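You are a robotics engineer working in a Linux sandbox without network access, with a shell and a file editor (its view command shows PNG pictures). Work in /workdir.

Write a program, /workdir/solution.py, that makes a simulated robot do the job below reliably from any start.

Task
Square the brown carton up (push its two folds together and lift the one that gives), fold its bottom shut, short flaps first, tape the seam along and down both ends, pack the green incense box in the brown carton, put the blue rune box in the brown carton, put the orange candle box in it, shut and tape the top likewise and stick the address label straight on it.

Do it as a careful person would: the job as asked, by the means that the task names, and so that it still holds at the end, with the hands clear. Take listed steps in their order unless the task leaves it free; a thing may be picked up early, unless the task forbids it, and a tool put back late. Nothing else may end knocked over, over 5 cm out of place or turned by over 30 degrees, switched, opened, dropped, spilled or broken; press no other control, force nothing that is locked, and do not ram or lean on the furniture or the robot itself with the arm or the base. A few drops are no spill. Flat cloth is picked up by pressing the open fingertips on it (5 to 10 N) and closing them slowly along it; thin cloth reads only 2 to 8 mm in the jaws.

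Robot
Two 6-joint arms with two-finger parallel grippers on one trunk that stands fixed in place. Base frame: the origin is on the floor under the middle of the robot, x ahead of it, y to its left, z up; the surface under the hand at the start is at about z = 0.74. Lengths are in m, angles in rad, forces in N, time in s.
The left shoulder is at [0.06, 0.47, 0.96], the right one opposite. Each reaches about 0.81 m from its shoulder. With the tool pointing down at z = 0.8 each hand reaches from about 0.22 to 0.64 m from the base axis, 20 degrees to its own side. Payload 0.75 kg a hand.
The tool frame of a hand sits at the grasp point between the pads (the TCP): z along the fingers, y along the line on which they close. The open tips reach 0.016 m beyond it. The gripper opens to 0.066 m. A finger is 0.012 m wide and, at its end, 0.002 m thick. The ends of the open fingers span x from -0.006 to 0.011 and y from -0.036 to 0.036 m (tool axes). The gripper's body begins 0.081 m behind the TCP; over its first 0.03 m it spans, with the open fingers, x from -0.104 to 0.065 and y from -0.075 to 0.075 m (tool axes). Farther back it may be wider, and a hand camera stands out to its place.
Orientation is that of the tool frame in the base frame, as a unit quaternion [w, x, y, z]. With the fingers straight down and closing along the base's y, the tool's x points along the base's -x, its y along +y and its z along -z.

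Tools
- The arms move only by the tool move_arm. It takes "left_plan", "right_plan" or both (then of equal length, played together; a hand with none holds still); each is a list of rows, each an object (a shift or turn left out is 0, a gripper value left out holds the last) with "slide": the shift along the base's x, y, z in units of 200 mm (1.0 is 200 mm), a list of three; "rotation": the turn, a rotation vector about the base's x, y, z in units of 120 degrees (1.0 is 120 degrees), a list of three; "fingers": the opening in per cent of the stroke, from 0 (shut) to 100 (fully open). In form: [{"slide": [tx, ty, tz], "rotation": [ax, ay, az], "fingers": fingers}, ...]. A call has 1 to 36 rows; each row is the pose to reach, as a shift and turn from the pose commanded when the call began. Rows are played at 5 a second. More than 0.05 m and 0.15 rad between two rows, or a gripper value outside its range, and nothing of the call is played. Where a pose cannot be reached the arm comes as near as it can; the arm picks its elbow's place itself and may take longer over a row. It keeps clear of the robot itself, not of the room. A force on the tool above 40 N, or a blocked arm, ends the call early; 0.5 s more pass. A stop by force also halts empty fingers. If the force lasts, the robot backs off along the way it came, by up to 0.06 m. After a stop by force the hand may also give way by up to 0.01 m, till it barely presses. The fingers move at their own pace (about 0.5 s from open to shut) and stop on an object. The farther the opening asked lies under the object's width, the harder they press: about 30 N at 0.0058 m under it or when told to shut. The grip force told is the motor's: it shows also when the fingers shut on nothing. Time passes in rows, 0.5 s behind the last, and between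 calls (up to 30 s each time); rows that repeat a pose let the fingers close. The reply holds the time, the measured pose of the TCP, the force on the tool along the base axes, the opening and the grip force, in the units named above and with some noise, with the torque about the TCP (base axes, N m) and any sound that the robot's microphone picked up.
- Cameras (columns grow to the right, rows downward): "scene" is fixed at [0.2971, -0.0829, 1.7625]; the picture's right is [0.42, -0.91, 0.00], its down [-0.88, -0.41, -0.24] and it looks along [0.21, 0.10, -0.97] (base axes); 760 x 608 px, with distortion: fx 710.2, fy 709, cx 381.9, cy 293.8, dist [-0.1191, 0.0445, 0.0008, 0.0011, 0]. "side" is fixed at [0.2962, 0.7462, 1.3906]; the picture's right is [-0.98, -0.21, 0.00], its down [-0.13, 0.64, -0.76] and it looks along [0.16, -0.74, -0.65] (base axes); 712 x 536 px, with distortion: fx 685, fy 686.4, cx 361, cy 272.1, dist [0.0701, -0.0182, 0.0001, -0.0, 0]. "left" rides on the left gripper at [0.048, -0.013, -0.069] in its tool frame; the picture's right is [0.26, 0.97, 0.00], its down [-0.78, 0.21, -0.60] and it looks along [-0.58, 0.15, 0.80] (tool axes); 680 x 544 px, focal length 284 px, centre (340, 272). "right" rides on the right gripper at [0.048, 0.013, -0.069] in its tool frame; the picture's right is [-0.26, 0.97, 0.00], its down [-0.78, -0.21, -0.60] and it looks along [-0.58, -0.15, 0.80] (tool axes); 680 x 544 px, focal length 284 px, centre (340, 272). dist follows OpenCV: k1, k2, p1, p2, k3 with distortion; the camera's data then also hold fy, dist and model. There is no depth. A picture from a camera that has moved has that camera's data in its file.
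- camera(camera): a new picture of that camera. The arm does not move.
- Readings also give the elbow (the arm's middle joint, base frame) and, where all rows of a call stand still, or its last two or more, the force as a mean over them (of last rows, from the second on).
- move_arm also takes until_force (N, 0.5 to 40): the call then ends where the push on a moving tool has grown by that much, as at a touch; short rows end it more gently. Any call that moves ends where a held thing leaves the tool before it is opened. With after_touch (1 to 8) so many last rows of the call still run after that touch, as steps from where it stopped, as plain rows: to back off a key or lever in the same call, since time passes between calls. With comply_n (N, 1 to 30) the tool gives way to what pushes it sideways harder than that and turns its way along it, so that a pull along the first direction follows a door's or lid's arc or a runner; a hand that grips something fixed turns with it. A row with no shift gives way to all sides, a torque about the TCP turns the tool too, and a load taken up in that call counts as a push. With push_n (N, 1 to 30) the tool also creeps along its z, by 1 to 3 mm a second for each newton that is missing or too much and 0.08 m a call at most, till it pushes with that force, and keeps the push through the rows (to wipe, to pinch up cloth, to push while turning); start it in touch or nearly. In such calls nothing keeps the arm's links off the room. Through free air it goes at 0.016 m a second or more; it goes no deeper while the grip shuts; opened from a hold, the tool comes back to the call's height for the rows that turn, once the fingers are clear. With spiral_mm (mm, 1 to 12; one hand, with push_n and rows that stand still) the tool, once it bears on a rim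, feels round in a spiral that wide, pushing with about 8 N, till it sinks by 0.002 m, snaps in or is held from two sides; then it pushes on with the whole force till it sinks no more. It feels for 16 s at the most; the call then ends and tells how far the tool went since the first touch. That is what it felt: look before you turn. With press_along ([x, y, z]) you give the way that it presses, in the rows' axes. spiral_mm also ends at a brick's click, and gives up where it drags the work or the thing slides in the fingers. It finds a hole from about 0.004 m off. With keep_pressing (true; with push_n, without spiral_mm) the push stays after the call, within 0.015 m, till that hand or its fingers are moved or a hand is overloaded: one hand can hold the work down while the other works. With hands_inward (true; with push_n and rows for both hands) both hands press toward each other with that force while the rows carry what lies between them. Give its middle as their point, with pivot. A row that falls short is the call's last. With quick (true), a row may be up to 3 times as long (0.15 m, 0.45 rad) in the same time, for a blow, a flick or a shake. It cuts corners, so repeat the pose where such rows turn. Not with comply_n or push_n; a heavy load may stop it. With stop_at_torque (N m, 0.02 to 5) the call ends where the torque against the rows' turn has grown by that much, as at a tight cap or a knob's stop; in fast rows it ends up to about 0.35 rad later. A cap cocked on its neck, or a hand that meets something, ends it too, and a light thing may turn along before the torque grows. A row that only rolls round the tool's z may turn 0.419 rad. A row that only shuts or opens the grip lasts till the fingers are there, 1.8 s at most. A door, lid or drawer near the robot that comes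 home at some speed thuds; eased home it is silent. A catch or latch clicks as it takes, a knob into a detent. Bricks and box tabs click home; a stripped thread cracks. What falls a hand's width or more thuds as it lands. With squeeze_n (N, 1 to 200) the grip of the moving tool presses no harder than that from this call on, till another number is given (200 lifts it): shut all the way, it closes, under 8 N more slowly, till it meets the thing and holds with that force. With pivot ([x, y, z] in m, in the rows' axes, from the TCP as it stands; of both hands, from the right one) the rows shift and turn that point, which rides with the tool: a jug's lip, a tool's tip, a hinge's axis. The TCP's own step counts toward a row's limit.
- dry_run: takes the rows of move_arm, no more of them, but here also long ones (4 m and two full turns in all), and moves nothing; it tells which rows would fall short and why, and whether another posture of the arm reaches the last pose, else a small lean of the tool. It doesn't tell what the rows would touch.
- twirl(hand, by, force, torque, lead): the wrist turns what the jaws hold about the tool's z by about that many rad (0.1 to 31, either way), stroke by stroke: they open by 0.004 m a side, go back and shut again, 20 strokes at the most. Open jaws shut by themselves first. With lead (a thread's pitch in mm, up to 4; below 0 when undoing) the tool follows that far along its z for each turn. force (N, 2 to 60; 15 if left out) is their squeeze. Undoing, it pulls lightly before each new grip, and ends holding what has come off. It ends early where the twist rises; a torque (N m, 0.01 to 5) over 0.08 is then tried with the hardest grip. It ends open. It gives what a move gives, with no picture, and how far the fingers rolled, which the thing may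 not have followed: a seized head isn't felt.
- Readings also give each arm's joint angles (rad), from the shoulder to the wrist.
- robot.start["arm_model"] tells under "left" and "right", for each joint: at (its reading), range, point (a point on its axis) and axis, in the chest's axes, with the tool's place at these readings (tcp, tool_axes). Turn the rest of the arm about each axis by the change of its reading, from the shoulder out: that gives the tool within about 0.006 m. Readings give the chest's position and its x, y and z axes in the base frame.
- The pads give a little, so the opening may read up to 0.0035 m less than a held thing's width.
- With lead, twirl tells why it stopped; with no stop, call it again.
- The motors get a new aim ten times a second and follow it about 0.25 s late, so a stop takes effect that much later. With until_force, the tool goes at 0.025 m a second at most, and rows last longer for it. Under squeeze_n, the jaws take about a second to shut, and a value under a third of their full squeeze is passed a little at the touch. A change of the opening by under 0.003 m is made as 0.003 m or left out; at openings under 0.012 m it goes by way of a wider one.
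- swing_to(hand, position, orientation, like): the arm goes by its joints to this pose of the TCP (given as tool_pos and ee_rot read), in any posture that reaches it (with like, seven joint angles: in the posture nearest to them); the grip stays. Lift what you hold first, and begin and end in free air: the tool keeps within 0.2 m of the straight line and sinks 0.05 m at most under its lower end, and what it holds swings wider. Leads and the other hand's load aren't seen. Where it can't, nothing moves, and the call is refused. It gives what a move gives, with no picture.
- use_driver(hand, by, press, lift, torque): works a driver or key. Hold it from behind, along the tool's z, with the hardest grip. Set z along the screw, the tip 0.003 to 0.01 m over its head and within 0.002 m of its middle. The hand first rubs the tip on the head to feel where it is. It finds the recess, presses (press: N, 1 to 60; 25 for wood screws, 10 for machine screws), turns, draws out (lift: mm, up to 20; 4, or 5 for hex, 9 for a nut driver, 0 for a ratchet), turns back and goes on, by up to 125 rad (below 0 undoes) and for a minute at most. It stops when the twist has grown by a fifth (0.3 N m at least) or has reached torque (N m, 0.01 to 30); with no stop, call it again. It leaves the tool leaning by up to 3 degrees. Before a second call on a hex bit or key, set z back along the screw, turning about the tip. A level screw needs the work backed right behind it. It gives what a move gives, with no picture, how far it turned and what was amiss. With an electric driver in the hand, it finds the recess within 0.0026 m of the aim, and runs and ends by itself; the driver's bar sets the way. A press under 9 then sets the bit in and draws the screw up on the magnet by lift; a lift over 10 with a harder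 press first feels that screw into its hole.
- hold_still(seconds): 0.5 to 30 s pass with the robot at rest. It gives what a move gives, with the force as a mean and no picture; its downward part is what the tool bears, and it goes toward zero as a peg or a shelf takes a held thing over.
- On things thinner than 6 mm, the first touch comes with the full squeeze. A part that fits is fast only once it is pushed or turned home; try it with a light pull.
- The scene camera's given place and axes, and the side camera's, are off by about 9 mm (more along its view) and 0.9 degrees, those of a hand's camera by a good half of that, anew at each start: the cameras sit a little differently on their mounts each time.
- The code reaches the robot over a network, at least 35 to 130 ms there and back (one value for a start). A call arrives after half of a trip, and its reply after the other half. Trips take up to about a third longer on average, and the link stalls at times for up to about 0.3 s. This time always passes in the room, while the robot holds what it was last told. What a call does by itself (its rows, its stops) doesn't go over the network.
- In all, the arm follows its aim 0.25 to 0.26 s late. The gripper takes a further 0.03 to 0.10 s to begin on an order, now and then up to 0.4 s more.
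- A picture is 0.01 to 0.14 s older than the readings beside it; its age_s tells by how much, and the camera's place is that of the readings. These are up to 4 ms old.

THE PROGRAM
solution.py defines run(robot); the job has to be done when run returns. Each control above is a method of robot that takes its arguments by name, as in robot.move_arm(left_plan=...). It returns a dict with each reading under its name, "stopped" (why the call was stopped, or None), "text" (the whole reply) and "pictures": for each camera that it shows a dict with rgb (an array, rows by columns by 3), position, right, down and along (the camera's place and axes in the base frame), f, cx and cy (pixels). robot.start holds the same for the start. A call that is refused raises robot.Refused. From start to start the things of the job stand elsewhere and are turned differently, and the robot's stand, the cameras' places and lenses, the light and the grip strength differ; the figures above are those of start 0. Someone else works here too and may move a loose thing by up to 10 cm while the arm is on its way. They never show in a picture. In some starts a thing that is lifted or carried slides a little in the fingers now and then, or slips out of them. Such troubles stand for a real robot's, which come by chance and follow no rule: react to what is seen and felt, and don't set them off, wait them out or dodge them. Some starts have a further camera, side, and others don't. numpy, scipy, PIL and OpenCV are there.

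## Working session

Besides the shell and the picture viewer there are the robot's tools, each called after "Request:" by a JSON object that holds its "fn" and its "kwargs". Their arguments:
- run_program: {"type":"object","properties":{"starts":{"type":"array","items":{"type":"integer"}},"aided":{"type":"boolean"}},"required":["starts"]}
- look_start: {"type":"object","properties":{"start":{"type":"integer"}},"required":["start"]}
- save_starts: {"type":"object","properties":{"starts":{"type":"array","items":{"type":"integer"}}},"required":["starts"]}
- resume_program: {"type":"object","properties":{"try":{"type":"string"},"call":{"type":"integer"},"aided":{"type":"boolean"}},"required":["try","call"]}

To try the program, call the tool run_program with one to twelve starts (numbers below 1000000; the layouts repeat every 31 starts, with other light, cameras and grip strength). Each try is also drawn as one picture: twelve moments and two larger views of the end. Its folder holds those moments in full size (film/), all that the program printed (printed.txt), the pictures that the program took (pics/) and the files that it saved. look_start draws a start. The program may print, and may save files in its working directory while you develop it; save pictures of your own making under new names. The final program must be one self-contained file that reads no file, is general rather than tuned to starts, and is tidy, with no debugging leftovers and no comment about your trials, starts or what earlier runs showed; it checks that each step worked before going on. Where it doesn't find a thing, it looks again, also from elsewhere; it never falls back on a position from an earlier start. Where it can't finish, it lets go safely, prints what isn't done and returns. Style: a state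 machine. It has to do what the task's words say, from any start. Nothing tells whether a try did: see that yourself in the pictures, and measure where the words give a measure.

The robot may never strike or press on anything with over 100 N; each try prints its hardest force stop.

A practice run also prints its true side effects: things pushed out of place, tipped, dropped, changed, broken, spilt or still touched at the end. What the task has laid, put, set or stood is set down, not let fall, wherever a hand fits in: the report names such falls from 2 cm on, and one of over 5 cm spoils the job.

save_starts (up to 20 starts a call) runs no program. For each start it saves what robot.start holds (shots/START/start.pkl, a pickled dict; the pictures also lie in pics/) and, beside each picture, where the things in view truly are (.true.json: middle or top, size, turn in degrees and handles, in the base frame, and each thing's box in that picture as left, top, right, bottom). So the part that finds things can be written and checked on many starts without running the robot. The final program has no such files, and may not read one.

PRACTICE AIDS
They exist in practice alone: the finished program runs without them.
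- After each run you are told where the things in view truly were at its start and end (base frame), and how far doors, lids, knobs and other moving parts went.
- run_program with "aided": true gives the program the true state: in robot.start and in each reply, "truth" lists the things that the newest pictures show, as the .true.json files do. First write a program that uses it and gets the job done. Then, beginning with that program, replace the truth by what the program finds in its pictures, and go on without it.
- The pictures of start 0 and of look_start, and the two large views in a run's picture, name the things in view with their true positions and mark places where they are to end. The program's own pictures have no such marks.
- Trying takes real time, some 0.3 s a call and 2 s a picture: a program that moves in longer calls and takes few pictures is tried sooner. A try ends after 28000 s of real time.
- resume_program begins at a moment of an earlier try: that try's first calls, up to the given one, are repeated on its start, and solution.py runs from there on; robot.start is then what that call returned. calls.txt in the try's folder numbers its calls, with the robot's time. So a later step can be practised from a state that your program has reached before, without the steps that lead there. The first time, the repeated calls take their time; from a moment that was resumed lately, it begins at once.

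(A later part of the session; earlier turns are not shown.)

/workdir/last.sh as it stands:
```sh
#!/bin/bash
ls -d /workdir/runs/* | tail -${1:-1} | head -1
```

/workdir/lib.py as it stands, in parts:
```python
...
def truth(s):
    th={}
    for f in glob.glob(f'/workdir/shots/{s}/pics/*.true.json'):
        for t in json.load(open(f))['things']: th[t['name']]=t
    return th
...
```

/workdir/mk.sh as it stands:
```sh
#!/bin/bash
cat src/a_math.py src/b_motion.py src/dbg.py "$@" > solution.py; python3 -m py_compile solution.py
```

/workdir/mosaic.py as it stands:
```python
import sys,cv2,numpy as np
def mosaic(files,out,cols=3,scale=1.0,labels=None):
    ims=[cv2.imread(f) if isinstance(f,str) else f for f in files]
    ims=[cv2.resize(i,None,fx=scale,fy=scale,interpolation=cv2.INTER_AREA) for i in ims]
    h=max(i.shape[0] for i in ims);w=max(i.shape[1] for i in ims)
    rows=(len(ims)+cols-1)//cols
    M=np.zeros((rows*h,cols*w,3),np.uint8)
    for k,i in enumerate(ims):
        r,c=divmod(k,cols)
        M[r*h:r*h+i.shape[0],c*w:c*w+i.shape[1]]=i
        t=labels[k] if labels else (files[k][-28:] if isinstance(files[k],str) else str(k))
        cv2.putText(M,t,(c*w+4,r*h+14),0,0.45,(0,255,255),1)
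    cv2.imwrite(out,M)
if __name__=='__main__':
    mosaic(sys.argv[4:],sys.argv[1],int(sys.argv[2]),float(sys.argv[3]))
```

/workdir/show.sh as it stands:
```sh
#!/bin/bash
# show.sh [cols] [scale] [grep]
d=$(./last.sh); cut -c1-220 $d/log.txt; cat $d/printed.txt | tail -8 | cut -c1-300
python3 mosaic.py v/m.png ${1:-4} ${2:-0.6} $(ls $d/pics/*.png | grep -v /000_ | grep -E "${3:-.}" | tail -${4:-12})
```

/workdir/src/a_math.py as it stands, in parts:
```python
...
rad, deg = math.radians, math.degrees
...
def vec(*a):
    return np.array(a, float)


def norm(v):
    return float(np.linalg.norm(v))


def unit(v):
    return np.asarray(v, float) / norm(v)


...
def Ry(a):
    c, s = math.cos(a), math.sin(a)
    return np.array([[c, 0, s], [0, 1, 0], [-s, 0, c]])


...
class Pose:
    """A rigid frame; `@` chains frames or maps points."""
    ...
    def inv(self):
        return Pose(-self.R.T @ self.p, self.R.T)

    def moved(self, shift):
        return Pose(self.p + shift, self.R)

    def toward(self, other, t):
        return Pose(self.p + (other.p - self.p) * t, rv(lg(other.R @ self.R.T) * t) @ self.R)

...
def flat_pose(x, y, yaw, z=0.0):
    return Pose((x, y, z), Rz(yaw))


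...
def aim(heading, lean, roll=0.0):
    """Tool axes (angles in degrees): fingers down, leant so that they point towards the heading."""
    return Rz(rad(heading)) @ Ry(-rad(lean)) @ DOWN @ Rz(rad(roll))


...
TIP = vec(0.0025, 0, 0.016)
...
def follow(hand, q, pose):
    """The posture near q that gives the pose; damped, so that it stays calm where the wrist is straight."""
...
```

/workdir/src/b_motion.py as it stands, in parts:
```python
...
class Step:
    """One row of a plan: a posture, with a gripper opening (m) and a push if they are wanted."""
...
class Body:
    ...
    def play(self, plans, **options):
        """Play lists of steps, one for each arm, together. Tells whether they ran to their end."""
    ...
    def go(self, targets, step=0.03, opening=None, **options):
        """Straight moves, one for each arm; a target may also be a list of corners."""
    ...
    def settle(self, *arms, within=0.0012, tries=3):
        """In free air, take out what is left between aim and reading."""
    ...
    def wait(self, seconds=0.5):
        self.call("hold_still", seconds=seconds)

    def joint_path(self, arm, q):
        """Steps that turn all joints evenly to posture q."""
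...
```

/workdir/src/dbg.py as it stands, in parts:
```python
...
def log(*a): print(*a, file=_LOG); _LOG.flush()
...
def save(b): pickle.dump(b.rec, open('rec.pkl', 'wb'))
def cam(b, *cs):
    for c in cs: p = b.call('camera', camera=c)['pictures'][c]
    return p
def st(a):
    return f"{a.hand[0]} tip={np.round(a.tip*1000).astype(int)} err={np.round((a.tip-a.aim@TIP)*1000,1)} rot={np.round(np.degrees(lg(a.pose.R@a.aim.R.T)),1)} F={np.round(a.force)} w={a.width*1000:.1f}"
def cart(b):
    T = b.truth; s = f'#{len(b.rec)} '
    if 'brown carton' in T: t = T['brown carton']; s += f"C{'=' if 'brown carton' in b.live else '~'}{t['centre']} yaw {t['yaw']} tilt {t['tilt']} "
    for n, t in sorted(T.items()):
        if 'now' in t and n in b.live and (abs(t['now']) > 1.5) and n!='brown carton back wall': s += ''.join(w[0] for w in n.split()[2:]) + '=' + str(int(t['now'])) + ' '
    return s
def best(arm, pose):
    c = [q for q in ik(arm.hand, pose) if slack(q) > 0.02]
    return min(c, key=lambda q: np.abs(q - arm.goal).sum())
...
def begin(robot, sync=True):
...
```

```bash
cd /workdir && ./show.sh 2 0.7 . 4
```

```text
press th(d)=7.6 eL [1. 3. 0.] eR [-2.  4. -0.] F [-4. 12.  7.] [ -6. -11.   2.] 2.0
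lift th(d)=11.1 eL [1. 3. 0.] eR [-1.  4.  0.] F [-4. 17.  6.] [  5. -11.  -5.] 5.4
24 th(d)=24.3 eL [0. 4. 0.] eR [-1.  4.  2.] F [-8. 20.  6.] [ -0. -14.  -1.] 23.9
80 th(d)=78.8 eL [ 2.  5. -0.] eR [0. 0. 2.] F [0. 4. 6.] [-7. -7.  3.] 80.3
85 th(d)=85.0 eL [2. 5. 0.] eR [-0.  3.  3.] F [1. 4. 4.] [-6. -7.  4.] 86.6
90 th(d)=90.5 eL [ 1.  3. -2.] eR [-1.  4.  3.] F [ 6.  0. -8.] [-5. -6.  3.] 91.9
95 th(d)=97.2 eL [-2. -0. -1.] eR [-1.  5.  3.] F [ 4.  0. -7.] [-6. -7.  2.] 98.4
100 th(d)=103.5 eL [-2. -2.  1.] eR [-2.  6.  3.] F [ 1.  3. -6.] [-7. -7.  2.] 104.7
105 th(d)=109.1 eL [-3. -3.  1.] eR [-2.  6.  3.] F [ 1.  3. -6.] [-6. -6.  2.] 110.3
110 th(d)=114.4 eL [-4. -4.  1.] eR [-2.  6.  3.] F [ 0.  2. -6.] [-5. -5.  1.] 115.5
115 th(d)=119.6 eL [-5. -5.  1.] eR [-2.  6.  3.] F [ 0.  2. -5.] [-3. -5.  2.] 120.8
ease 110 th(d)=110.2 eL [ 4.  5. -0.] eR [-1.  5.  3.] F [0. 1. 4.] [-3. -3.  5.] 111.2
ease 100 th(d)=98.5 eL [ 7.  9. -0.] eR [-1.  5.  3.] F [1. 2. 4.] [-4. -4.  4.] 87.4
ease 90 th(d)=90.8 eL [4. 4. 0.] eR [-1.  4.  3.] F [-2.  1.  2.] [-4. -2.  2.] 87.3
ease 80 th(d)=80.2 eL [ 3.  1. -0.] eR [-0.  1.  4.] F [ 0.  1. -4.] [8. 4. 3.] 83.4
ease 70 th(d)=70.1 eL [ 1. -0.  0.] eR [1. 2. 8.] F [ 2. -0. -4.] [6. 3. 4.] 78.4
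ease 60 th(d)=56.2 eL [-1.  1.  0.] eR [ 5. -1. 13.] F [ 0.  1. -5.] [4. 1. 9.] 69.9
ease 50 th(d)=48.1 eL [-0.  0.  0.] eR [ 3. -3.  1.] F [-1.  1. -4.] [ 1. -1.  5.] 49.9
ease 40 th(d)=38.0 eL [1. 1. 1.] eR [ 1. -1.  1.] F [-4.  3. -2.] [1. 0. 4.] 40.1
ease 30 th(d)=27.6 eL [-1. -0.  0.] eR [ 2. -3. -1.] F [ 6. -6. -4.] [2. 0. 4.] 30.8
ease 20 th(d)=24.0 eL [-2. -3.  0.] eR [ 0. -0. -0.] F [ 7. -5. -4.] [2. 1. 3.] 39.0
free l tip=[464 170 743] err=[-1.5 -0.6  0.4] rot=[-0.1 -0.   0.1] F=[ 8. -4. -4.] w=0.0
    r tip=[ 464 -254  800] err=[-1.5  1.2 -1. ] rot=[0.2 0.2 0. ] F=[ 8.  4. -4.] w=0.0
    #39 C=[0.467, 0.026, 0.742] yaw -90.0 tilt 0 lw=39 
#42 C=[0.467, 0.026, 0.742] yaw -90.0 tilt 0 lw=39 
39.0
```

View /workdir/v/m.png

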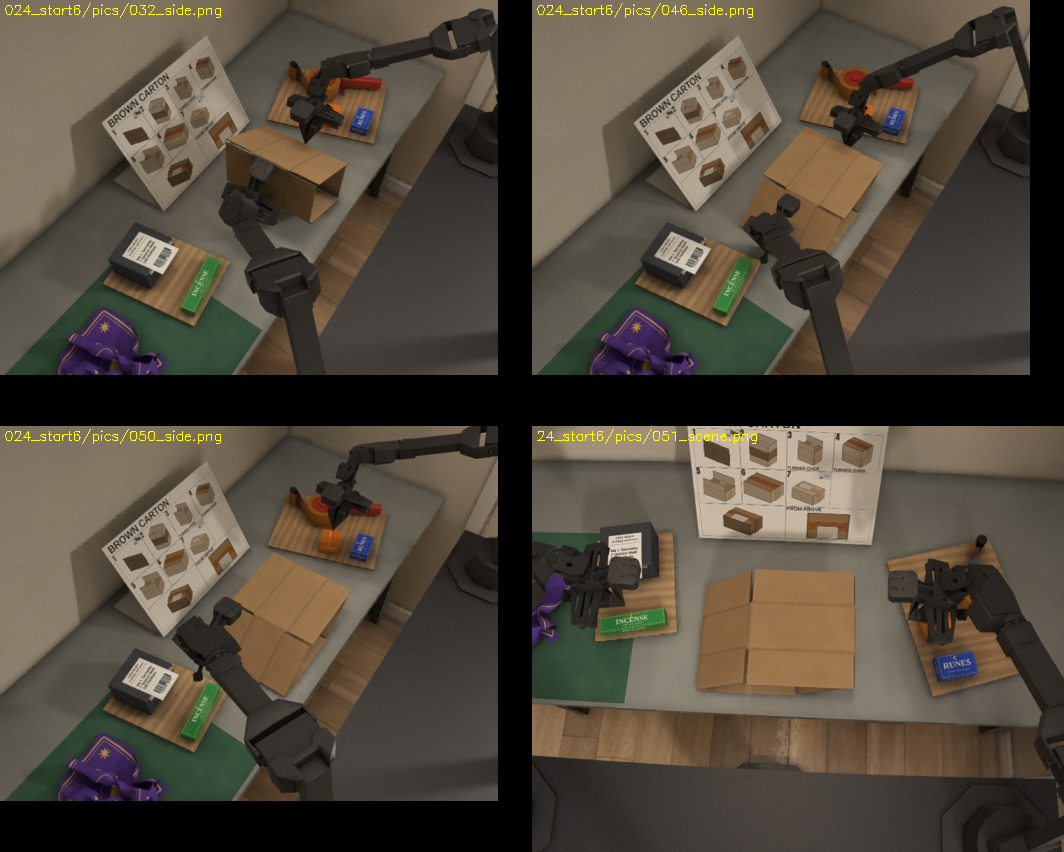

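```bash
cd /workdir && cat > ex/sq.py <<'EOF'
FC=vec(-0.003,0,0.016); RC=vec(0.0095,0,0.016)
def at_pt(p,R,pt): return Pose(p-R@pt,R)
def cpose(b):
    t=b.truth['brown carton']; return flat_pose(t['centre'][0],t['centre'][1],rad(t['yaw']+90),0.74)
def rep(b,t): log(t,st(b.left)); log('   ',st(b.right)); log('   ',cart(b))
def pushes(b,plans,**k):
    """plans: {arm:[(pose,force,point)]}"""
    out={}
    for a,pl in plans.items():
        q=a.goal; out[a]=[]
        for pose,f,pt in pl:
            q=follow(a.hand,q,pose); out[a].append(Step(q,None,(f,pt)))
    return b.play(out,**k)
def ang(b):
    if 'brown carton left wall' in b.live: return b.truth['brown carton left wall']['now']
    if 'brown carton right wall' in b.live: return b.truth['brown carton right wall']['now']
    if 'brown carton back wall' in b.live: return 180-b.truth['brown carton back wall']['now']
    return -1
def parts(b):
    for n in sorted(b.live):
        t=b.truth[n]
        if 'carton' in n: log('   ',n[13:],t.get('centre',t.get('top')),t.get('now',''),t.get('yaw',''),t.get('tilt',''))
def square(b,C,shift=-0.05,zr=0.007,top=121):
    L,R=b.left,b.right
    dz={L:0.,R:0.}
    def rp(y,z,lean=18): return at_pt(C@vec(0,y,z+dz[R]),C.R@aim(90,lean),FC)
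    def lp(y,z,lean=16): return at_pt(C@vec(0,y,z+dz[L]+0.0125*math.sin(rad(lean))),C.R@aim(-90,lean),FC)
    def fc(a): return C.inv()@(a.pose@FC)
    b.go({R:rp(-0.275,0.03),L:lp(0.125,0.026)},opening=0.0); b.settle(L,R); cam(b,'side')
    b.go({R:rp(-0.272,0.008),L:lp(0.122,0.004)},0.01)
    b.go({R:rp(-0.272,-0.001),L:lp(0.122,-0.005)},0.003)
    for a in(L,R): dz[a]=(a.pose@RC)[2]-0.74
    b.go({R:rp(-0.272,zr+0.002),L:lp(0.122,0.0)}); b.go({R:rp(-0.268,zr)}); b.settle(R,within=0.0006)
    def at(th,F,inl=0,outr=0):
        t=rad(min(th,88)); p=rad(max(0,th-88))
        Ky,Kz=-0.11-0.15*math.cos(t),0.15*math.sin(t)+0.0035
        Ay,Az=-0.11+0.22*math.cos(p),0.22*math.sin(p)
        sh=shift*(1-math.cos(t))
        d=C.R@unit(vec(0,Ay-Ky,Az+0.0035-Kz))
        return (rp(Ky+sh-outr,Kz-0.0087+zr+outr*0.3),d*F,FC),(lp(Ay+sh-inl,Az,np.interp(th,[35,88],[16,46])),-d*F*vec(1,1,min(1,p*10))-Z*np.interp(th,[10,40,80,85],[3,1.5,1.5,0]),FC)
    def do(seq,name):
        a=[at(*x) for x in seq]; pushes(b,{R:[x[0] for x in a],L:[x[1] for x in a]})
        d=norm(fc(L)-fc(R)); th=deg(math.acos(min(1,(d*d-0.22**2-0.15**2)/0.066)))+1.2
        log(name,'th(d)=%.1f'%th,'eL',np.round((L.tip-L.aim@TIP)*1e3),'eR',np.round((R.tip-R.aim@TIP)*1e3),ang(b),cart(b)[-40:])
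        return th
    pushes(b,{R:[(rp(y,zr),Z*0,FC) for y in(-0.265,-0.262,-0.26)],L:[(lp(y,0),-Z*3,FC) for y in(0.118,0.114,0.11)]})
    do([(2,f) for f in(2,4,6,8)],'press')
    do([(3,8),(4,9),(5,10),(6,11),(6,12),(6,13)],'lift')
    do([(t,13.5) for t in np.arange(7.5,24.1,1.5)],24)
    do([(t,np.interp(t,[24,35,50,80],[13,8,4,2])) for t in range(26,81,2)],80)
    th=do([(t,2) for t in range(82,113,2)],112); c=112
    for _ in range(3):
        if th>top-0.7: break
        n=c+(top-th)*0.9; th=do([(t,2) for t in np.linspace(c,n,4)[1:]],n); c=n
    for u0 in(0,0.25,0.5,0.75): do([(c+(88-c)*u,0,0.02*u,0.035*u) for u in np.linspace(u0,u0+0.25,6)[1:]],'ease')
    b.go({R:R.aim.moved(C.R@vec(0,-0.03,0.02)),L:L.aim.moved(C.R@vec(0,0.03,0.002))},0.008); rep(b,'free')
    b.go({R:R.aim.moved(C.R@vec(0,-0.08,0.05)),L:[L.aim.moved(C.R@vec(0,0.02,0.05)),L.aim.moved(C.R@vec(0,0.1,0.16))]}); cam(b,'side','scene'); log(cart(b),ang(b))
def turn(b,K0,K1,o0=-45,gam=35,N=7,up=0.0):
    """K: centre of the walls, y along the length; turned by +90 deg about its y."""
    L,R=b.left,b.right
    G={}
    for a in(L,R):
        Rt=Ry(rad(o0))@aim(-90*a.side,90-gam)
        G[a]=at_pt(vec(0,0.1135*a.side,up),Rt,FC)
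    def out(a,d): return (K0@G[a]).moved(K0.R@Y*a.side*d)
    for a in(L,R):
        q=best(a,out(a,0.05).moved(Z*0.1)); log(np.degrees(q)); b.play({a:b.joint_path(a,q)})
    b.go({a:out(a,0.025) for a in G},opening=0.066); b.settle(L,R); cam(b,'side')
    def hold(K,f): return {a:(K@G[a],-K.R@Y*a.side*f+Z*0.5*min(1,f/N),FC) for a in G}
    def do(seq,name):
        h=[hold(*x) for x in seq]; pushes(b,{a:[x[a] for x in h] for a in G}); rep(b,name)
    b.go({a:out(a,0) for a in G},0.006)
    do([(K0,N*i/4) for i in range(1,5)],'squeeze')
    def mid(u):
        K=K0.toward(K1,u); t=u*math.pi/2
        low=0.0785*math.cos(t)+0.1265*math.sin(t)
        K.p[2]=0.74+low+0.012
        return K
    do([(K0.toward(mid(0),u),N) for u in(0.5,1)]+[(mid(u),N) for u in np.linspace(0,0.5,9)[1:]],'half'); cam(b,'side')
    do([(mid(u),N) for u in np.linspace(0.5,1,9)[1:]],'turned')
    do([(mid(1).toward(K1,u),N) for u in(0.3,0.6,0.8,1)],'down'); cam(b,'side')
    do([(K1,N*i/4) for i in range(3,-1,-1)],'ease')
    b.go({a:(K1@G[a]).moved(K1.R@Y*a.side*0.03) for a in G},0.008)
    b.go({a:(K1@G[a]).moved(K1.R@Y*a.side*0.09+Z*0.1+vec(-0.05,0,0)) for a in G}); cam(b,'side','scene'); parts(b)
EOF
cat > ex/e13.py <<'EOF'
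def run(robot):
    b=begin(robot); L,R=b.left,b.right
    square(b,flat_pose(0.465,0.035,0,0.74),shift=-0.03)
    parts(b)
    t=b.truth['brown carton back wall']; yaw=rad(b.truth['brown carton inside']['yaw']+90)
    K0=flat_pose(t['centre'][0],t['centre'][1],yaw,0.8185)
    K1=Pose((0.43,0,0.74+0.1265+0.001),Ry(rad(90)))
    turn(b,K0,K1)
    save(b)
EOF
./mk.sh ex/sq.py ex/e13.py
```

```text
(no output)
```

Request:
{"fn": "run_program", "kwargs": {"starts": [6], "aided": true}}

```text
start 6: the program ran to its end; ended at 70 s after 49 calls; force stops 0; side effects: none; picture: runs/025_start6/film.png
truly, at the start (base frame, m): brown carton middle [0.465, 0.035, 0.742], turned -90.0 degrees; green incense box middle [0.488, 0.293, 0.762], turned -78.0 degrees; brown carton inside top [0.42, 0.035, 0.818], turned -90.0 degrees; blue rune box middle [0.417, -0.432, 0.765], turned -78.0 degrees; orange candle box middle [0.508, -0.388, 0.774], turned -67.0 degrees; address label middle [0.622, 0.315, 0.824], turned -81.0 degrees; brown carton back bottom flap middle [0.376, -0.115, 0.751], turned to 0.0 degrees (shut 90.0, open 0.0); brown carton left bottom flap middle [0.38, 0.07, 0.748], turned to 0.0 degrees (shut 90.0, open 0.0); brown carton front bottom flap middle [0.376, 0.035, 0.742], turned to 0.0 degrees (shut 90.0, open 0.0); brown carton back wall middle [0.465, -0.115, 0.751], turned to 178.0 degrees (shut 90.0, open 0.0); brown carton left wall middle [0.465, 0.07, 0.748], turned to 2.0 degrees (shut 90.0, open 0.0); brown carton left top flap middle [0.55, 0.07, 0.748], turned to 0.0 degrees (shut 90.0, open 0.0); brown carton back top flap middle [0.554, -0.115, 0.751], turned to 0.0 degrees (shut 90.0, open 0.0); brown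 carton front top flap middle [0.554, 0.035, 0.742], turned to 0.0 degrees (shut 90.0, open 0.0); order board middle [0.587, 0.309, 0.744], turned -81.0 degrees
truly, at the end (base frame, m): brown carton middle [0.279, 0.048, 0.866], turned -77.0 degrees; green incense box middle [0.488, 0.293, 0.762], turned -78.0 degrees; brown carton inside top [0.354, 0.066, 0.911], turned -77.0 degrees; blue rune box middle [0.417, -0.432, 0.765], turned -78.0 degrees; orange candle box middle [0.508, -0.388, 0.774], turned -67.0 degrees; address label middle [0.622, 0.315, 0.824], turned -81.0 degrees; brown carton left bottom flap middle [0.324, 0.123, 0.951], turned to 0.0 degrees (shut 90.0, open 0.0); brown carton right bottom flap middle [0.372, -0.094, 0.951], turned to 1.2 degrees (shut 90.0, open 0.0); brown carton left wall middle [0.324, 0.123, 0.866], turned to 49.7 degrees (shut 90.0, open 0.0); brown carton right wall middle [0.372, -0.094, 0.866], turned to 49.7 degrees (shut 90.0, open 0.0); brown carton front bottom flap middle [0.279, 0.048, 0.955], turned to 0.0 degrees (shut 90.0, open 0.0); brown carton back bottom flap middle [0.417, -0.019, 0.955], turned to -1.2 degrees (shut 90.0, open 0.0); brown carton left top flap middle [0.324, 0.124, 0.782], turned to -1.1 degrees (shut 90.0, open 0.0); brown carton back wall middle [0.416, -0.019, 0.866], turned to 130.3 degrees (shut 90.0, open 0.0); brown carton right top flap middle [0.372, -0.094, 0.782], turned to -0.0 degrees (shut 90.0, open 0.0); brown carton front top flap middle [0.28, 0.048, 0.778], turned to 1.4 degrees (shut 90.0, open 0.0)
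truly, parts that move: brown carton back bottom flap turns from 90 (shut) to 0 (open) degrees: 0 at the start, -2 to 0 on the way, -1.2 at the end; brown carton left bottom flap turns from 90 (shut) to 0 (open) degrees: 0 at the start, 0 to 0 on the way, 0 at the end; brown carton front bottom flap turns from 90 (shut) to 0 (open) degrees: 0 at the start, 0 to 0 on the way, 0 at the end; brown carton back wall turns from 90 (shut) to 0 (open) degrees: 178 at the start, 58.7 to 178 on the way, 130.3 at the end; brown carton left wall turns from 90 (shut) to 0 (open) degrees: 2 at the start, 2 to 121.3 on the way, 49.7 at the end; brown carton left top flap turns from 90 (shut) to 0 (open) degrees: 0 at the start, -3.2 to 0 on the way, -1.1 at the end; brown carton back top flap turns from 90 (shut) to 0 (open) degrees: 0 at the start, 0 to 0.4 on the way, 0.4 at the end; brown carton front top flap turns from 90 (shut) to 0 (open) degrees: 0 at the start, 0 to 1.4 on the way, 1.4 at the end
```

```bash
cd /workdir && ./show.sh 3 0.6 . 6
```

```text
press th(d)=8.3 eL [1. 2. 0.] eR [-1.  3.  0.] 2.0 65, 0.035, 0.742] yaw -90.0 tilt 0 lw=2 
lift th(d)=11.5 eL [1. 2. 0.] eR [-2.  3.  0.] 5.2 65, 0.035, 0.742] yaw -90.0 tilt 0 lw=5 
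24 th(d)=25.5 eL [-0.  1.  0.] eR [0. 2. 2.] 24.1 5, 0.035, 0.742] yaw -90.0 tilt 0 lw=24 
80 th(d)=79.3 eL [1. 4. 0.] eR [ 2. -3.  2.] 79.4 5, 0.035, 0.742] yaw -90.0 tilt 0 lw=79 
112 th(d)=114.0 eL [-2. -2. -0.] eR [ 1. -0.  3.] 113.8 , 0.035, 0.742] yaw -90.0 tilt 0 lw=113 
118.29027404999773 th(d)=120.0 eL [-2. -1. -1.] eR [1. 0. 3.] 120.0 , 0.035, 0.742] yaw -90.0 tilt 0 lw=120 
119.16402939720618 th(d)=121.5 eL [-2. -2.  0.] eR [1. 1. 2.] 121.3 , 0.035, 0.742] yaw -90.0 tilt 0 lw=121 
ease th(d)=109.6 eL [0. 2. 0.] eR [ 2. -3. -0.] 109.6 , 0.035, 0.742] yaw -90.0 tilt 0 lw=109 
ease th(d)=100.8 eL [-0.  1. -0.] eR [ 2. -2. -0.] 100.7 , 0.035, 0.742] yaw -90.0 tilt 0 lw=100 
ease th(d)=91.9 eL [1. 1. 1.] eR [-1. -0.  0.] 57.4 5, 0.035, 0.742] yaw -90.0 tilt 0 lw=57 
ease th(d)=81.7 eL [2. 1. 2.] eR [-0. -1. -0.] 55.8 5, 0.035, 0.742] yaw -90.0 tilt 0 lw=55 
free l tip=[463 128 746] err=[-2.1 -1.5  1.1] rot=[-0.1 -0.  -0.2] F=[ 7. -4. -6.] w=0.0
    r tip=[ 464 -180  919] err=[-0.6 -1.  -0.2] rot=[0.  0.1 0.3] F=[10.  6. -0.] w=0.0
    #27 C~[0.465, 0.035, 0.742] yaw -90.0 tilt 0 lw=55 
#30 C=[0.464, -0.015, 0.742] yaw -90.0 tilt 0 lw=55 rw=55  55.7
     [0.464, -0.015, 0.742]  -90.0 0
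    back bottom flap [0.376, -0.1, 0.869] 0.0  
    back top flap [0.554, -0.098, 0.869] 0.0  
    back wall [0.465, -0.099, 0.869] 124.3  
    inside [0.42, -0.015, 0.818]  -90.0 
    left bottom flap [0.379, 0.054, 0.807] 0.0  
    left top flap [0.548, 0.055, 0.807] 0.0  
    left wall [0.464, 0.054, 0.807] 55.7  
    right bottom flap [0.381, -0.169, 0.804] -0.0  
    right top flap [0.55, -0.168, 0.804] -0.0  
    right wall [0.465, -0.169, 0.805] 55.7  
[ 35.4246  23.4914 110.1312 -58.7903 -30.3709  -8.0407]
[  5.206   13.9974 126.7569 -81.6903 -51.928   -7.4525]
squeeze l tip=[477  28 814] err=[ 9.2 10.1 -0.9] rot=[0.4 0.3 1.8] F=[-6. 17.  9.] w=65.4
    r tip=[ 472 -221  815] err=[ 4.2 -5.6 -0.4] rot=[-0.3 -0.4 -0.8] F=[ -5. -13.   4.] w=65.9
    #39 C=[0.472, -0.024, 0.742] yaw -89.0 tilt 0 bbf=-2 lw=35 rbf=4 rw=35 
half l tip=[441  58 897] err=[-6.7 -9.4  4.9] rot=[-0.8 -0.4 -0.7] F=[-6.  9.  4.] w=65.8
    r tip=[ 444 -159  894] err=[-3.8  7.2  2. ] rot=[ 0.3 -0.7  1. ] F=[-6. -7.  1.] w=65.9
    #40 C=[0.383, 0.029, 0.829] yaw -86.0 tilt 44 ltf=-3 lw=33 rbf=3 rw=33 
turned l tip=[418 101 880] err=[ -9.3 -16.1   5. ] rot=[-1.4 -0.1 -0.9] F=[-6.  2.  2.] w=65.9
    r tip=[413 -99 879] err=[-14.1  17.4   4.1] rot=[ 0.9 -0.1  1.8] F=[-8. -5.  2.] w=65.9
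    #42 C=[0.297, 0.072, 0.874] yaw -79.0 tilt 95 lw=40 rw=40 
down l tip=[418 100 868] err=[ -9.2 -16.2   3.7] rot=[-1.5 -0.1 -1.2] F=[-6.  3.  2.] w=65.9
    r tip=[415 -97 870] err=[-12.1  19.6   5.7] rot=[ 1.3 -0.3  1.6] F=[-8. -4.  4.] w=65.9
    #43 C=[0.298, 0.075, 0.873] yaw -78.0 tilt 94 lw=39 rw=39 
ease l tip=[427 113 864] err=[-0.2 -4.1  0.1] rot=[-0.9 -0.6 -0.2] F=[-7.  2.  2.] w=65.9
    r tip=[ 422 -107  866] err=[-4.9  9.5  1.4] rot=[ 0.7 -0.5  1.2] F=[-2. -1.  2.] w=65.9
    #45 C=[0.289, 0.059, 0.873] yaw -77.0 tilt 93 lw=46 rw=46 
     [0.279, 0.048, 0.866]  -77.0 90
    back bottom flap [0.417, -0.019, 0.955] -1.2  
    back wall [0.416, -0.019, 0.866] 130.3  
    front bottom flap [0.279, 0.048, 0.955] 0.0  
    front top flap [0.28, 0.048, 0.778] 1.4  
    inside [0.354, 0.066, 0.911]  -77.0 
    left bottom flap [0.324, 0.123, 0.951] 0.0  
    left top flap [0.324, 0.124, 0.782] -1.1  
    left wall [0.324, 0.123, 0.866] 49.7  
    right bottom flap [0.372, -0.094, 0.951] 1.2  
    right top flap [0.372, -0.094, 0.782] -0.0  
    right wall [0.372, -0.094, 0.866] 49.7  
```

View /workdir/v/m.png

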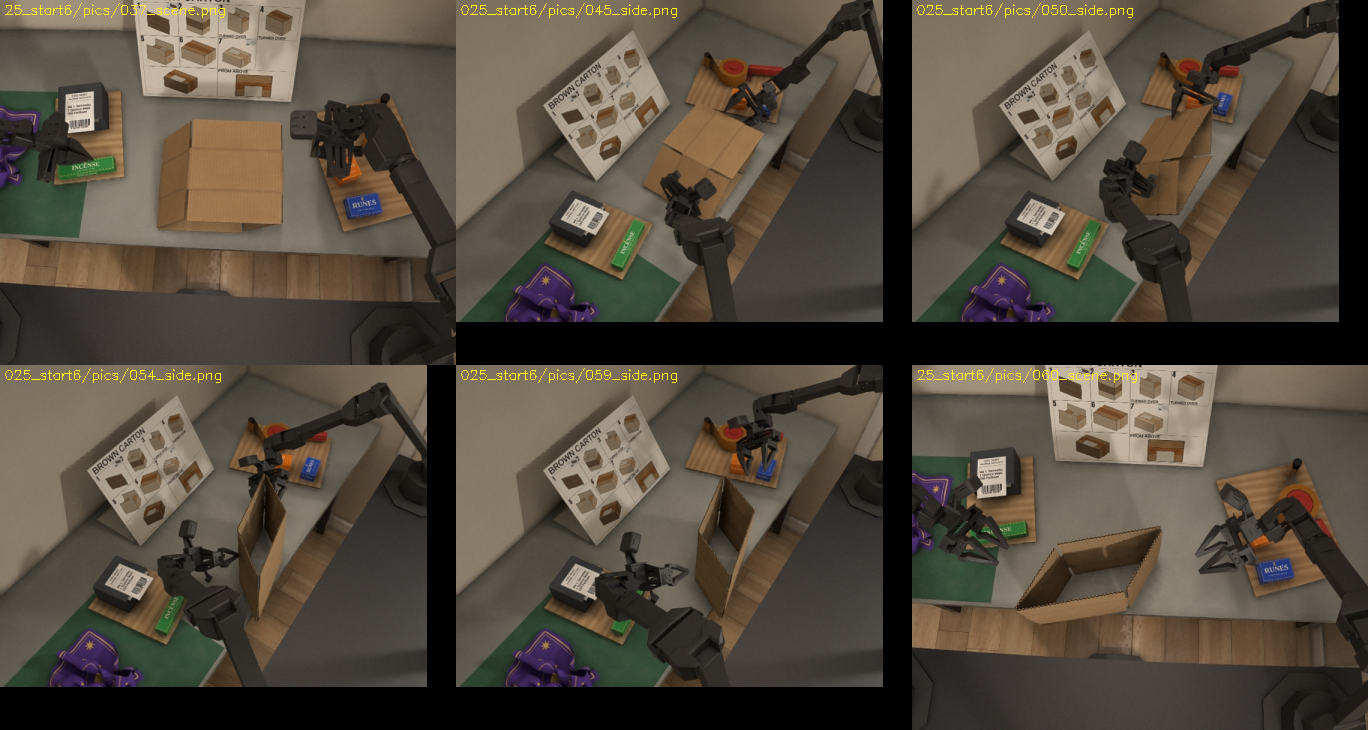

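```bash
cd /workdir && cat > ex/e14.py <<'EOF'
def rebend(b,th1,hold):
    L,R=b.left,b.right
    th0=ang(b); t=b.truth['brown carton back wall']; yaw=rad(b.truth['brown carton inside']['yaw']+90)
    C=flat_pose(t['centre'][0],t['centre'][1],yaw,0.74)@Pose((0,0.15*math.cos(rad(th0)),0))
    def fc(a): return C.inv()@(a.pose@FC)
    def at(th,F,inl=0,outr=0):
        t=np.interp(th,[0,88,110,165],[0,88,88,72]); p=rad(th-t); t=rad(t)
        Ky,Kz=-0.11-0.15*math.cos(t),0.15*math.sin(t)+0.0035
        Ay,Az=-0.11+0.22*math.cos(p),0.22*math.sin(p)
        d=C.R@unit(vec(0,Ay-Ky,Az+0.0035-Kz))
        ll=np.interp(th,[35,88],[16,46]); lr=np.interp(th,[100,150],[18,48])
        return ((at_pt(C@vec(0,Ky-outr,Kz-0.001+outr*0.3),C.R@aim(90,lr),FC),d*F,FC),
                (at_pt(C@vec(0,Ay-inl,Az-0.001+0.0125*math.sin(rad(ll))),C.R@aim(-90,ll),FC),-d*F*vec(1,1,min(1,p*10)),FC))
    def do(seq,name):
        a=[at(*x) for x in seq]; pushes(b,{R:[x[0] for x in a],L:[x[1] for x in a]})
        d=norm(fc(L)-fc(R)); th=deg(math.acos(max(-1,min(1,(d*d-0.22**2-0.15**2)/0.066))))+1.2
        log(name,'th(d)=%.1f'%th,'eL',np.round((L.tip-L.aim@TIP)*1e3),'eR',np.round((R.tip-R.aim@TIP)*1e3),ang(b))
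        return th
    r,l=at(th0,0,-0.02,0.02)
    b.go({R:[r[0].moved(Z*0.03),r[0]],L:[l[0].moved(Z*0.06),l[0]]}); b.settle(L,R); cam(b,'side','scene')
    do([(th0,0,-d,d) for d in(0.015,0.01,0.005,0,0)]+[(th0,1),(th0,2)],'in')
    do([(t,2) for t in np.arange(th0+2,th1+0.1,2)],th1); cam(b,'side')
    if hold: b.wait(hold)
    do([(t,0) for t in np.arange(th1-2,97,-2)],'ease')
    do([(96-8*u,0,0.01*u,0.02*u) for u in np.linspace(0,1,6)],'ease')
    b.go({R:R.aim.moved(C.R@vec(0,-0.03,0.02)),L:L.aim.moved(C.R@vec(0,0.03,0.002))},0.008)
    b.go({R:R.aim.moved(C.R@vec(0,-0.08,0.05)),L:[L.aim.moved(C.R@vec(0,0.02,0.05)),L.aim.moved(C.R@vec(0,0.1,0.16))]}); cam(b,'side','scene'); log('RESULT',th1,hold,cart(b),ang(b))
def run(robot):
    b=begin(robot); L,R=b.left,b.right
    square(b,flat_pose(0.465,0.035,0,0.74),shift=-0.03)
    rebend(b,120,0); rebend(b,120,30); rebend(b,140,0); rebend(b,155,0)
    save(b)
EOF
./mk.sh ex/sq.py ex/e14.py
```

```text
(no output)
```

Request:
{"fn": "run_program", "kwargs": {"starts": [6], "aided": true}}

```text
start 6: the program ran to its end; ended at 169 s after 87 calls; force stops 0; side effects: none; picture: runs/026_start6/film.png
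truly, at the start (base frame, m): brown carton middle [0.465, 0.035, 0.742], turned -90.0 degrees; green incense box middle [0.488, 0.293, 0.762], turned -78.0 degrees; brown carton inside top [0.42, 0.035, 0.818], turned -90.0 degrees; blue rune box middle [0.417, -0.432, 0.765], turned -78.0 degrees; orange candle box middle [0.508, -0.388, 0.774], turned -67.0 degrees; address label middle [0.622, 0.315, 0.824], turned -81.0 degrees; brown carton back bottom flap middle [0.376, -0.115, 0.751], turned to 0.0 degrees (shut 90.0, open 0.0); brown carton left bottom flap middle [0.38, 0.07, 0.748], turned to 0.0 degrees (shut 90.0, open 0.0); brown carton front bottom flap middle [0.376, 0.035, 0.742], turned to 0.0 degrees (shut 90.0, open 0.0); brown carton back wall middle [0.465, -0.115, 0.751], turned to 178.0 degrees (shut 90.0, open 0.0); brown carton left wall middle [0.465, 0.07, 0.748], turned to 2.0 degrees (shut 90.0, open 0.0); brown carton left top flap middle [0.55, 0.07, 0.748], turned to 0.0 degrees (shut 90.0, open 0.0); brown carton back top flap middle [0.554, -0.115, 0.751], turned to 0.0 degrees (shut 90.0, open 0.0); brown carton front top flap middle [0.554, 0.035, 0.742], turned to 0.0 degrees (shut 90.0, open 0.0); order board middle [0.587, 0.309, 0.744], turned -81.0 degrees
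truly, at the end (base frame, m): brown carton middle [0.443, -0.138, 0.742], turned -90.0 degrees; green incense box middle [0.488, 0.293, 0.762], turned -78.0 degrees; brown carton inside top [0.399, -0.138, 0.818], turned -90.0 degrees; blue rune box middle [0.417, -0.432, 0.765], turned -78.0 degrees; orange candle box middle [0.508, -0.388, 0.774], turned -67.0 degrees; address label middle [0.622, 0.315, 0.824], turned -81.0 degrees; brown carton left wall middle [0.443, -0.03, 0.819], turned to 86.7 degrees (shut 90.0, open 0.0); brown carton left top flap middle [0.527, -0.03, 0.819], turned to 0.0 degrees (shut 90.0, open 0.0); brown carton left bottom flap middle [0.358, -0.031, 0.819], turned to 0.0 degrees (shut 90.0, open 0.0); brown carton right wall middle [0.444, -0.254, 0.818], turned to 86.7 degrees (shut 90.0, open 0.0); brown carton right top flap middle [0.529, -0.253, 0.818], turned to -0.0 degrees (shut 90.0, open 0.0); brown carton right bottom flap middle [0.36, -0.255, 0.818], turned to -0.0 degrees (shut 90.0, open 0.0); brown carton back wall middle [0.444, -0.146, 0.895], turned to 93.3 degrees (shut 90.0, open 0.0); brown carton back top flap middle [0.532, -0.146, 0.895], turned to 0.0 degrees (shut 90.0, open 0.0); tape gun board middle [0.552, -0.464, 0.744], turned -73.0 degrees; brown carton back bottom flap middle [0.355, -0.147, 0.895], turned to 0.0 degrees (shut 90.0, open 0.0)
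truly, parts that move: brown carton back bottom flap turns from 90 (shut) to 0 (open) degrees: 0 at the start, 0 to 0 on the way, 0 at the end; brown carton left bottom flap turns from 90 (shut) to 0 (open) degrees: 0 at the start, 0 to 0 on the way, 0 at the end; brown carton front bottom flap turns from 90 (shut) to 0 (open) degrees: 0 at the start, 0 to 0.4 on the way, 0.4 at the end; brown carton back wall turns from 90 (shut) to 0 (open) degrees: 178 at the start, 45 to 178 on the way, 93.3 at the end; brown carton left wall turns from 90 (shut) to 0 (open) degrees: 2 at the start, 2 to 135 on the way, 86.7 at the end; brown carton left top flap turns from 90 (shut) to 0 (open) degrees: 0 at the start, 0 to 0 on the way, 0 at the end; brown carton back top flap turns from 90 (shut) to 0 (open) degrees: 0 at the start, 0 to 0 on the way, 0 at the end; brown carton front top flap turns from 90 (shut) to 0 (open) degrees: 0 at the start, 0 to 0.1 on the way, 0.1 at the end
```

```bash
cd /workdir && ./show.sh 3 0.6 side 6
```

```text
press th(d)=5.3 eL [3. 4. 0.] eR [-2.  4. -0.] 2.0 65, 0.035, 0.742] yaw -90.0 tilt 0 lw=2 
lift th(d)=13.0 eL [3. 3. 0.] eR [-1.  4.  0.] 5.3 65, 0.035, 0.742] yaw -90.0 tilt 0 lw=5 
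24 th(d)=25.1 eL [2. 3. 0.] eR [-1.  3.  2.] 23.8 5, 0.035, 0.742] yaw -90.0 tilt 0 lw=23 
80 th(d)=79.0 eL [4. 5. 0.] eR [ 1. -2.  2.] 79.1 5, 0.035, 0.742] yaw -90.0 tilt 0 lw=79 
112 th(d)=113.6 eL [-1.  0. -2.] eR [1. 1. 3.] 113.5 , 0.035, 0.742] yaw -90.0 tilt 0 lw=113 
118.62962091232622 th(d)=120.7 eL [-2. -1. -1.] eR [1. 1. 3.] 120.4 , 0.035, 0.742] yaw -90.0 tilt 0 lw=120 
ease th(d)=108.7 eL [ 1.  3. -1.] eR [ 1. -3. -1.] 108.6 , 0.035, 0.742] yaw -90.0 tilt 0 lw=108 
ease th(d)=100.1 eL [ 0.  2. -2.] eR [ 0. -1. -1.] 100.5 , 0.035, 0.742] yaw -90.0 tilt 0 lw=100 
ease th(d)=91.8 eL [1. 2. 0.] eR [-2.  1. -0.] 53.7 5, 0.035, 0.742] yaw -90.0 tilt 0 lw=53 
ease th(d)=81.9 eL [1. 1. 0.] eR [-1.  0. -1.] 52.5 5, 0.035, 0.742] yaw -90.0 tilt 0 lw=52 
free l tip=[464 130 745] err=[-0.6 -0.3  0.1] rot=[-0.1  0.2  0.1] F=[ 8. -4. -6.] w=0.0
    r tip=[ 464 -178  920] err=[-0.5  1.1  0.2] rot=[0.1 0.4 0.1] F=[ 8.  7. -0.] w=0.0
    #24 C~[0.465, 0.035, 0.742] yaw -90.0 tilt 0 lw=52 
#27 C=[0.463, -0.014, 0.742] yaw -90.0 tilt 0 lw=52 rw=52  52.4
in th(d)=53.1 eL [-1.  2.  1.] eR [2. 1. 2.] 53.0
120 th(d)=110.2 eL [ 9. 15. -6.] eR [ 7. -8.  3.] 97.7
ease th(d)=99.1 eL [-3.  0.  0.] eR [ 2. -2.  1.] 98.2
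ease th(d)=84.1 eL [-0.  1.  1.] eR [-1. -2. -0.] 88.3
RESULT 120 0 #42 C=[0.464, -0.039, 0.742] yaw -89.0 tilt 0 lw=58 rw=58  58.5
in th(d)=58.9 eL [0. 2. 1.] eR [3. 0. 1.] 58.8
120 th(d)=108.5 eL [14. 18. -2.] eR [  9. -10.   3.] 88.4
ease th(d)=99.2 eL [-0.  1.  0.] eR [ 4. -1.  2.] 94.8
ease th(d)=85.0 eL [1. 1. 1.] eR [ 0. -1. -2.] 87.0
RESULT 120 30 #58 C=[0.463, -0.056, 0.742] yaw -89.0 tilt 0 lw=58 rw=58  58.5
in th(d)=59.1 eL [3. 2. 1.] eR [ 1. -0.  1.] 59.1
140 th(d)=131.9 eL [15. 14. -5.] eR [ 5. -8.  4.] 135.0
ease th(d)=99.1 eL [1. 1. 0.] eR [-0. -2.  1.] 108.4
ease th(d)=85.1 eL [1. 1. 1.] eR [-1.  1. -0.] 101.4
RESULT 140 0 #74 C=[0.457, -0.128, 0.742] yaw -89.0 tilt 0 lw=83 rw=83  83.6
in th(d)=85.5 eL [ 4.  3. -1.] eR [2. 3. 2.] 85.6
155 th(d)=134.0 eL [ 4.  3. -1.] eR [  5. -11.  -1.] 135.0
ease th(d)=99.0 eL [ 3.  4. -2.] eR [ 1. -0.  1.] 99.3
ease th(d)=84.1 eL [4. 3. 1.] eR [-0. -1. -2.] 86.7
RESULT 155 0 #87 C=[0.443, -0.138, 0.742] yaw -90.0 tilt 0 lw=86 rw=86  86.7
```

View /workdir/v/m.png

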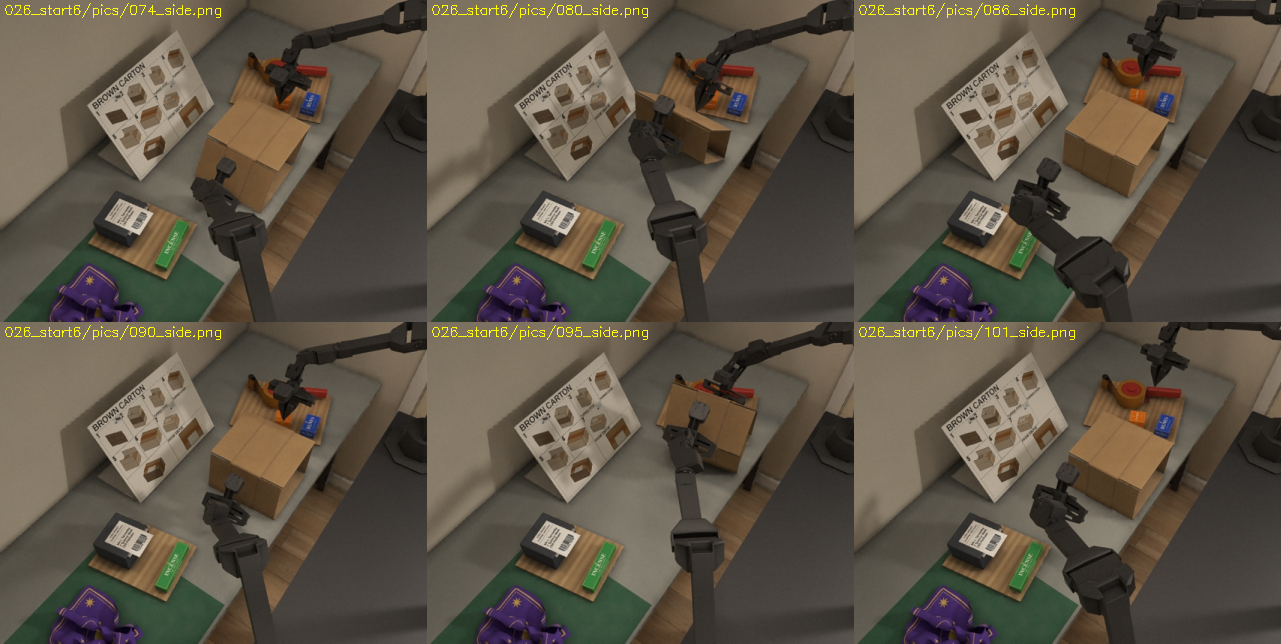

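```bash
cd /workdir && python3 - <<'EOF'
s=open('ex/sq.py').read()
a=s.index("    th=do([(t,2) for t in range(82,113,2)],112)"); e=s.index("    b.go({R:R.aim.moved(C.R@vec(0,-0.03,0.02))")
s=s[:a]+"""    do([(t,2) for t in range(82,131,2)],130); do([(132,3),(134,4),(135,5),(135,5)],135)
    do([(135,3),(135,1)]+[(t,0.5) for t in range(133,104,-2)],'ease')
    for u0 in(0,0.5): do([(105-17*u,0,0.012*u,0.012*u) for u in np.linspace(u0,u0+0.5,7)[1:]],'ease')
"""+s[e:]
s=s.replace("rp(Ky+sh-outr,Kz-0.0087+zr+outr*0.3)","rp(Ky+sh-outr,Kz-0.0087+zr+outr*0.3,np.interp(th,[100,135],[18,30]))")
open('ex/sq.py','w').write(s)
EOF
./mk.sh ex/sq.py ex/e13.py
```

```text
(no output)
```

Request:
{"fn": "run_program", "kwargs": {"starts": [6], "aided": true}}

```text
start 6: the program ran to its end; ended at 71 s after 46 calls; force stops 0; side effects: none; picture: runs/027_start6/film.png
truly, at the start (base frame, m): brown carton middle [0.465, 0.035, 0.742], turned -90.0 degrees; green incense box middle [0.488, 0.293, 0.762], turned -78.0 degrees; brown carton inside top [0.42, 0.035, 0.818], turned -90.0 degrees; blue rune box middle [0.417, -0.432, 0.765], turned -78.0 degrees; orange candle box middle [0.508, -0.388, 0.774], turned -67.0 degrees; address label middle [0.622, 0.315, 0.824], turned -81.0 degrees; brown carton back bottom flap middle [0.376, -0.115, 0.751], turned to 0.0 degrees (shut 90.0, open 0.0); brown carton left bottom flap middle [0.38, 0.07, 0.748], turned to 0.0 degrees (shut 90.0, open 0.0); brown carton front bottom flap middle [0.376, 0.035, 0.742], turned to 0.0 degrees (shut 90.0, open 0.0); brown carton back wall middle [0.465, -0.115, 0.751], turned to 178.0 degrees (shut 90.0, open 0.0); brown carton left wall middle [0.465, 0.07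, 0.748], turned to 2.0 degrees (shut 90.0, open 0.0); brown carton left top flap middle [0.55, 0.07, 0.748], turned to 0.0 degrees (shut 90.0, open 0.0); brown carton back top flap middle [0.554, -0.115, 0.751], turned to 0.0 degrees (shut 90.0, open 0.0); brown carton front top flap middle [0.554, 0.035, 0.742], turned to 0.0 degrees (shut 90.0, open 0.0); order board middle [0.587, 0.309, 0.744], turned -81.0 degrees
truly, at the end (base frame, m): brown carton middle [0.417, 0.092, 0.742], turned -104.0 degrees; green incense box middle [0.488, 0.293, 0.762], turned -78.0 degrees; brown carton inside top [0.374, 0.103, 0.818], turned -104.0 degrees; blue rune box middle [0.417, -0.432, 0.765], turned -78.0 degrees; orange candle box middle [0.508, -0.388, 0.774], turned -67.0 degrees; address label middle [0.622, 0.315, 0.824], turned -81.0 degrees; brown carton left bottom flap middle [0.351, 0.174, 0.802], turned to 0.0 degrees (shut 90.0, open 0.0); brown carton left wall middle [0.433, 0.152, 0.802], turned to 49.3 degrees (shut 90.0, open 0.0); brown carton right top flap middle [0.46, -0.084, 0.8], turned to 1.4 degrees (shut 90.0, open 0.0); brown carton right wall middle [0.377, -0.064, 0.799], turned to 49.3 degrees (shut 90.0, open 0.0); brown carton left top flap middle [0.515, 0.131, 0.802], turned to 0.0 degrees (shut 90.0, open 0.0); brown carton back bottom flap middle [0.307, 0.019, 0.859], turned to 0.0 degrees (shut 90.0, open 0.0); brown carton back top flap middle [0.479, -0.025, 0.859], turned to 0.1 degrees (shut 90.0, open 0.0); brown carton back wall middle [0.393, -0.003, 0.859], turned to 130.7 degrees (shut 90.0, open 0.0); brown carton front bottom flap middle [0.331, 0.114, 0.742], turned to 1.0 degrees (shut 90.0, open 0.0); brown carton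 right bottom flap middle [0.295, -0.042, 0.799], turned to 0.1 degrees (shut 90.0, open 0.0)
truly, parts that move: brown carton back bottom flap turns from 90 (shut) to 0 (open) degrees: 0 at the start, 0 to 0 on the way, 0 at the end; brown carton left bottom flap turns from 90 (shut) to 0 (open) degrees: 0 at the start, 0 to 0 on the way, 0 at the end; brown carton front bottom flap turns from 90 (shut) to 0 (open) degrees: 0 at the start, 0 to 1 on the way, 1 at the end; brown carton back wall turns from 90 (shut) to 0 (open) degrees: 178 at the start, 45 to 178 on the way, 130.7 at the end; brown carton left wall turns from 90 (shut) to 0 (open) degrees: 2 at the start, 2 to 135 on the way, 49.3 at the end; brown carton left top flap turns from 90 (shut) to 0 (open) degrees: 0 at the start, 0 to 0 on the way, 0 at the end; brown carton back top flap turns from 90 (shut) to 0 (open) degrees: 0 at the start, 0 to 0.1 on the way, 0.1 at the end; brown carton front top flap turns from 90 (shut) to 0 (open) degrees: 0 at the start, 0 to 0.2 on the way, 0.2 at the end
```

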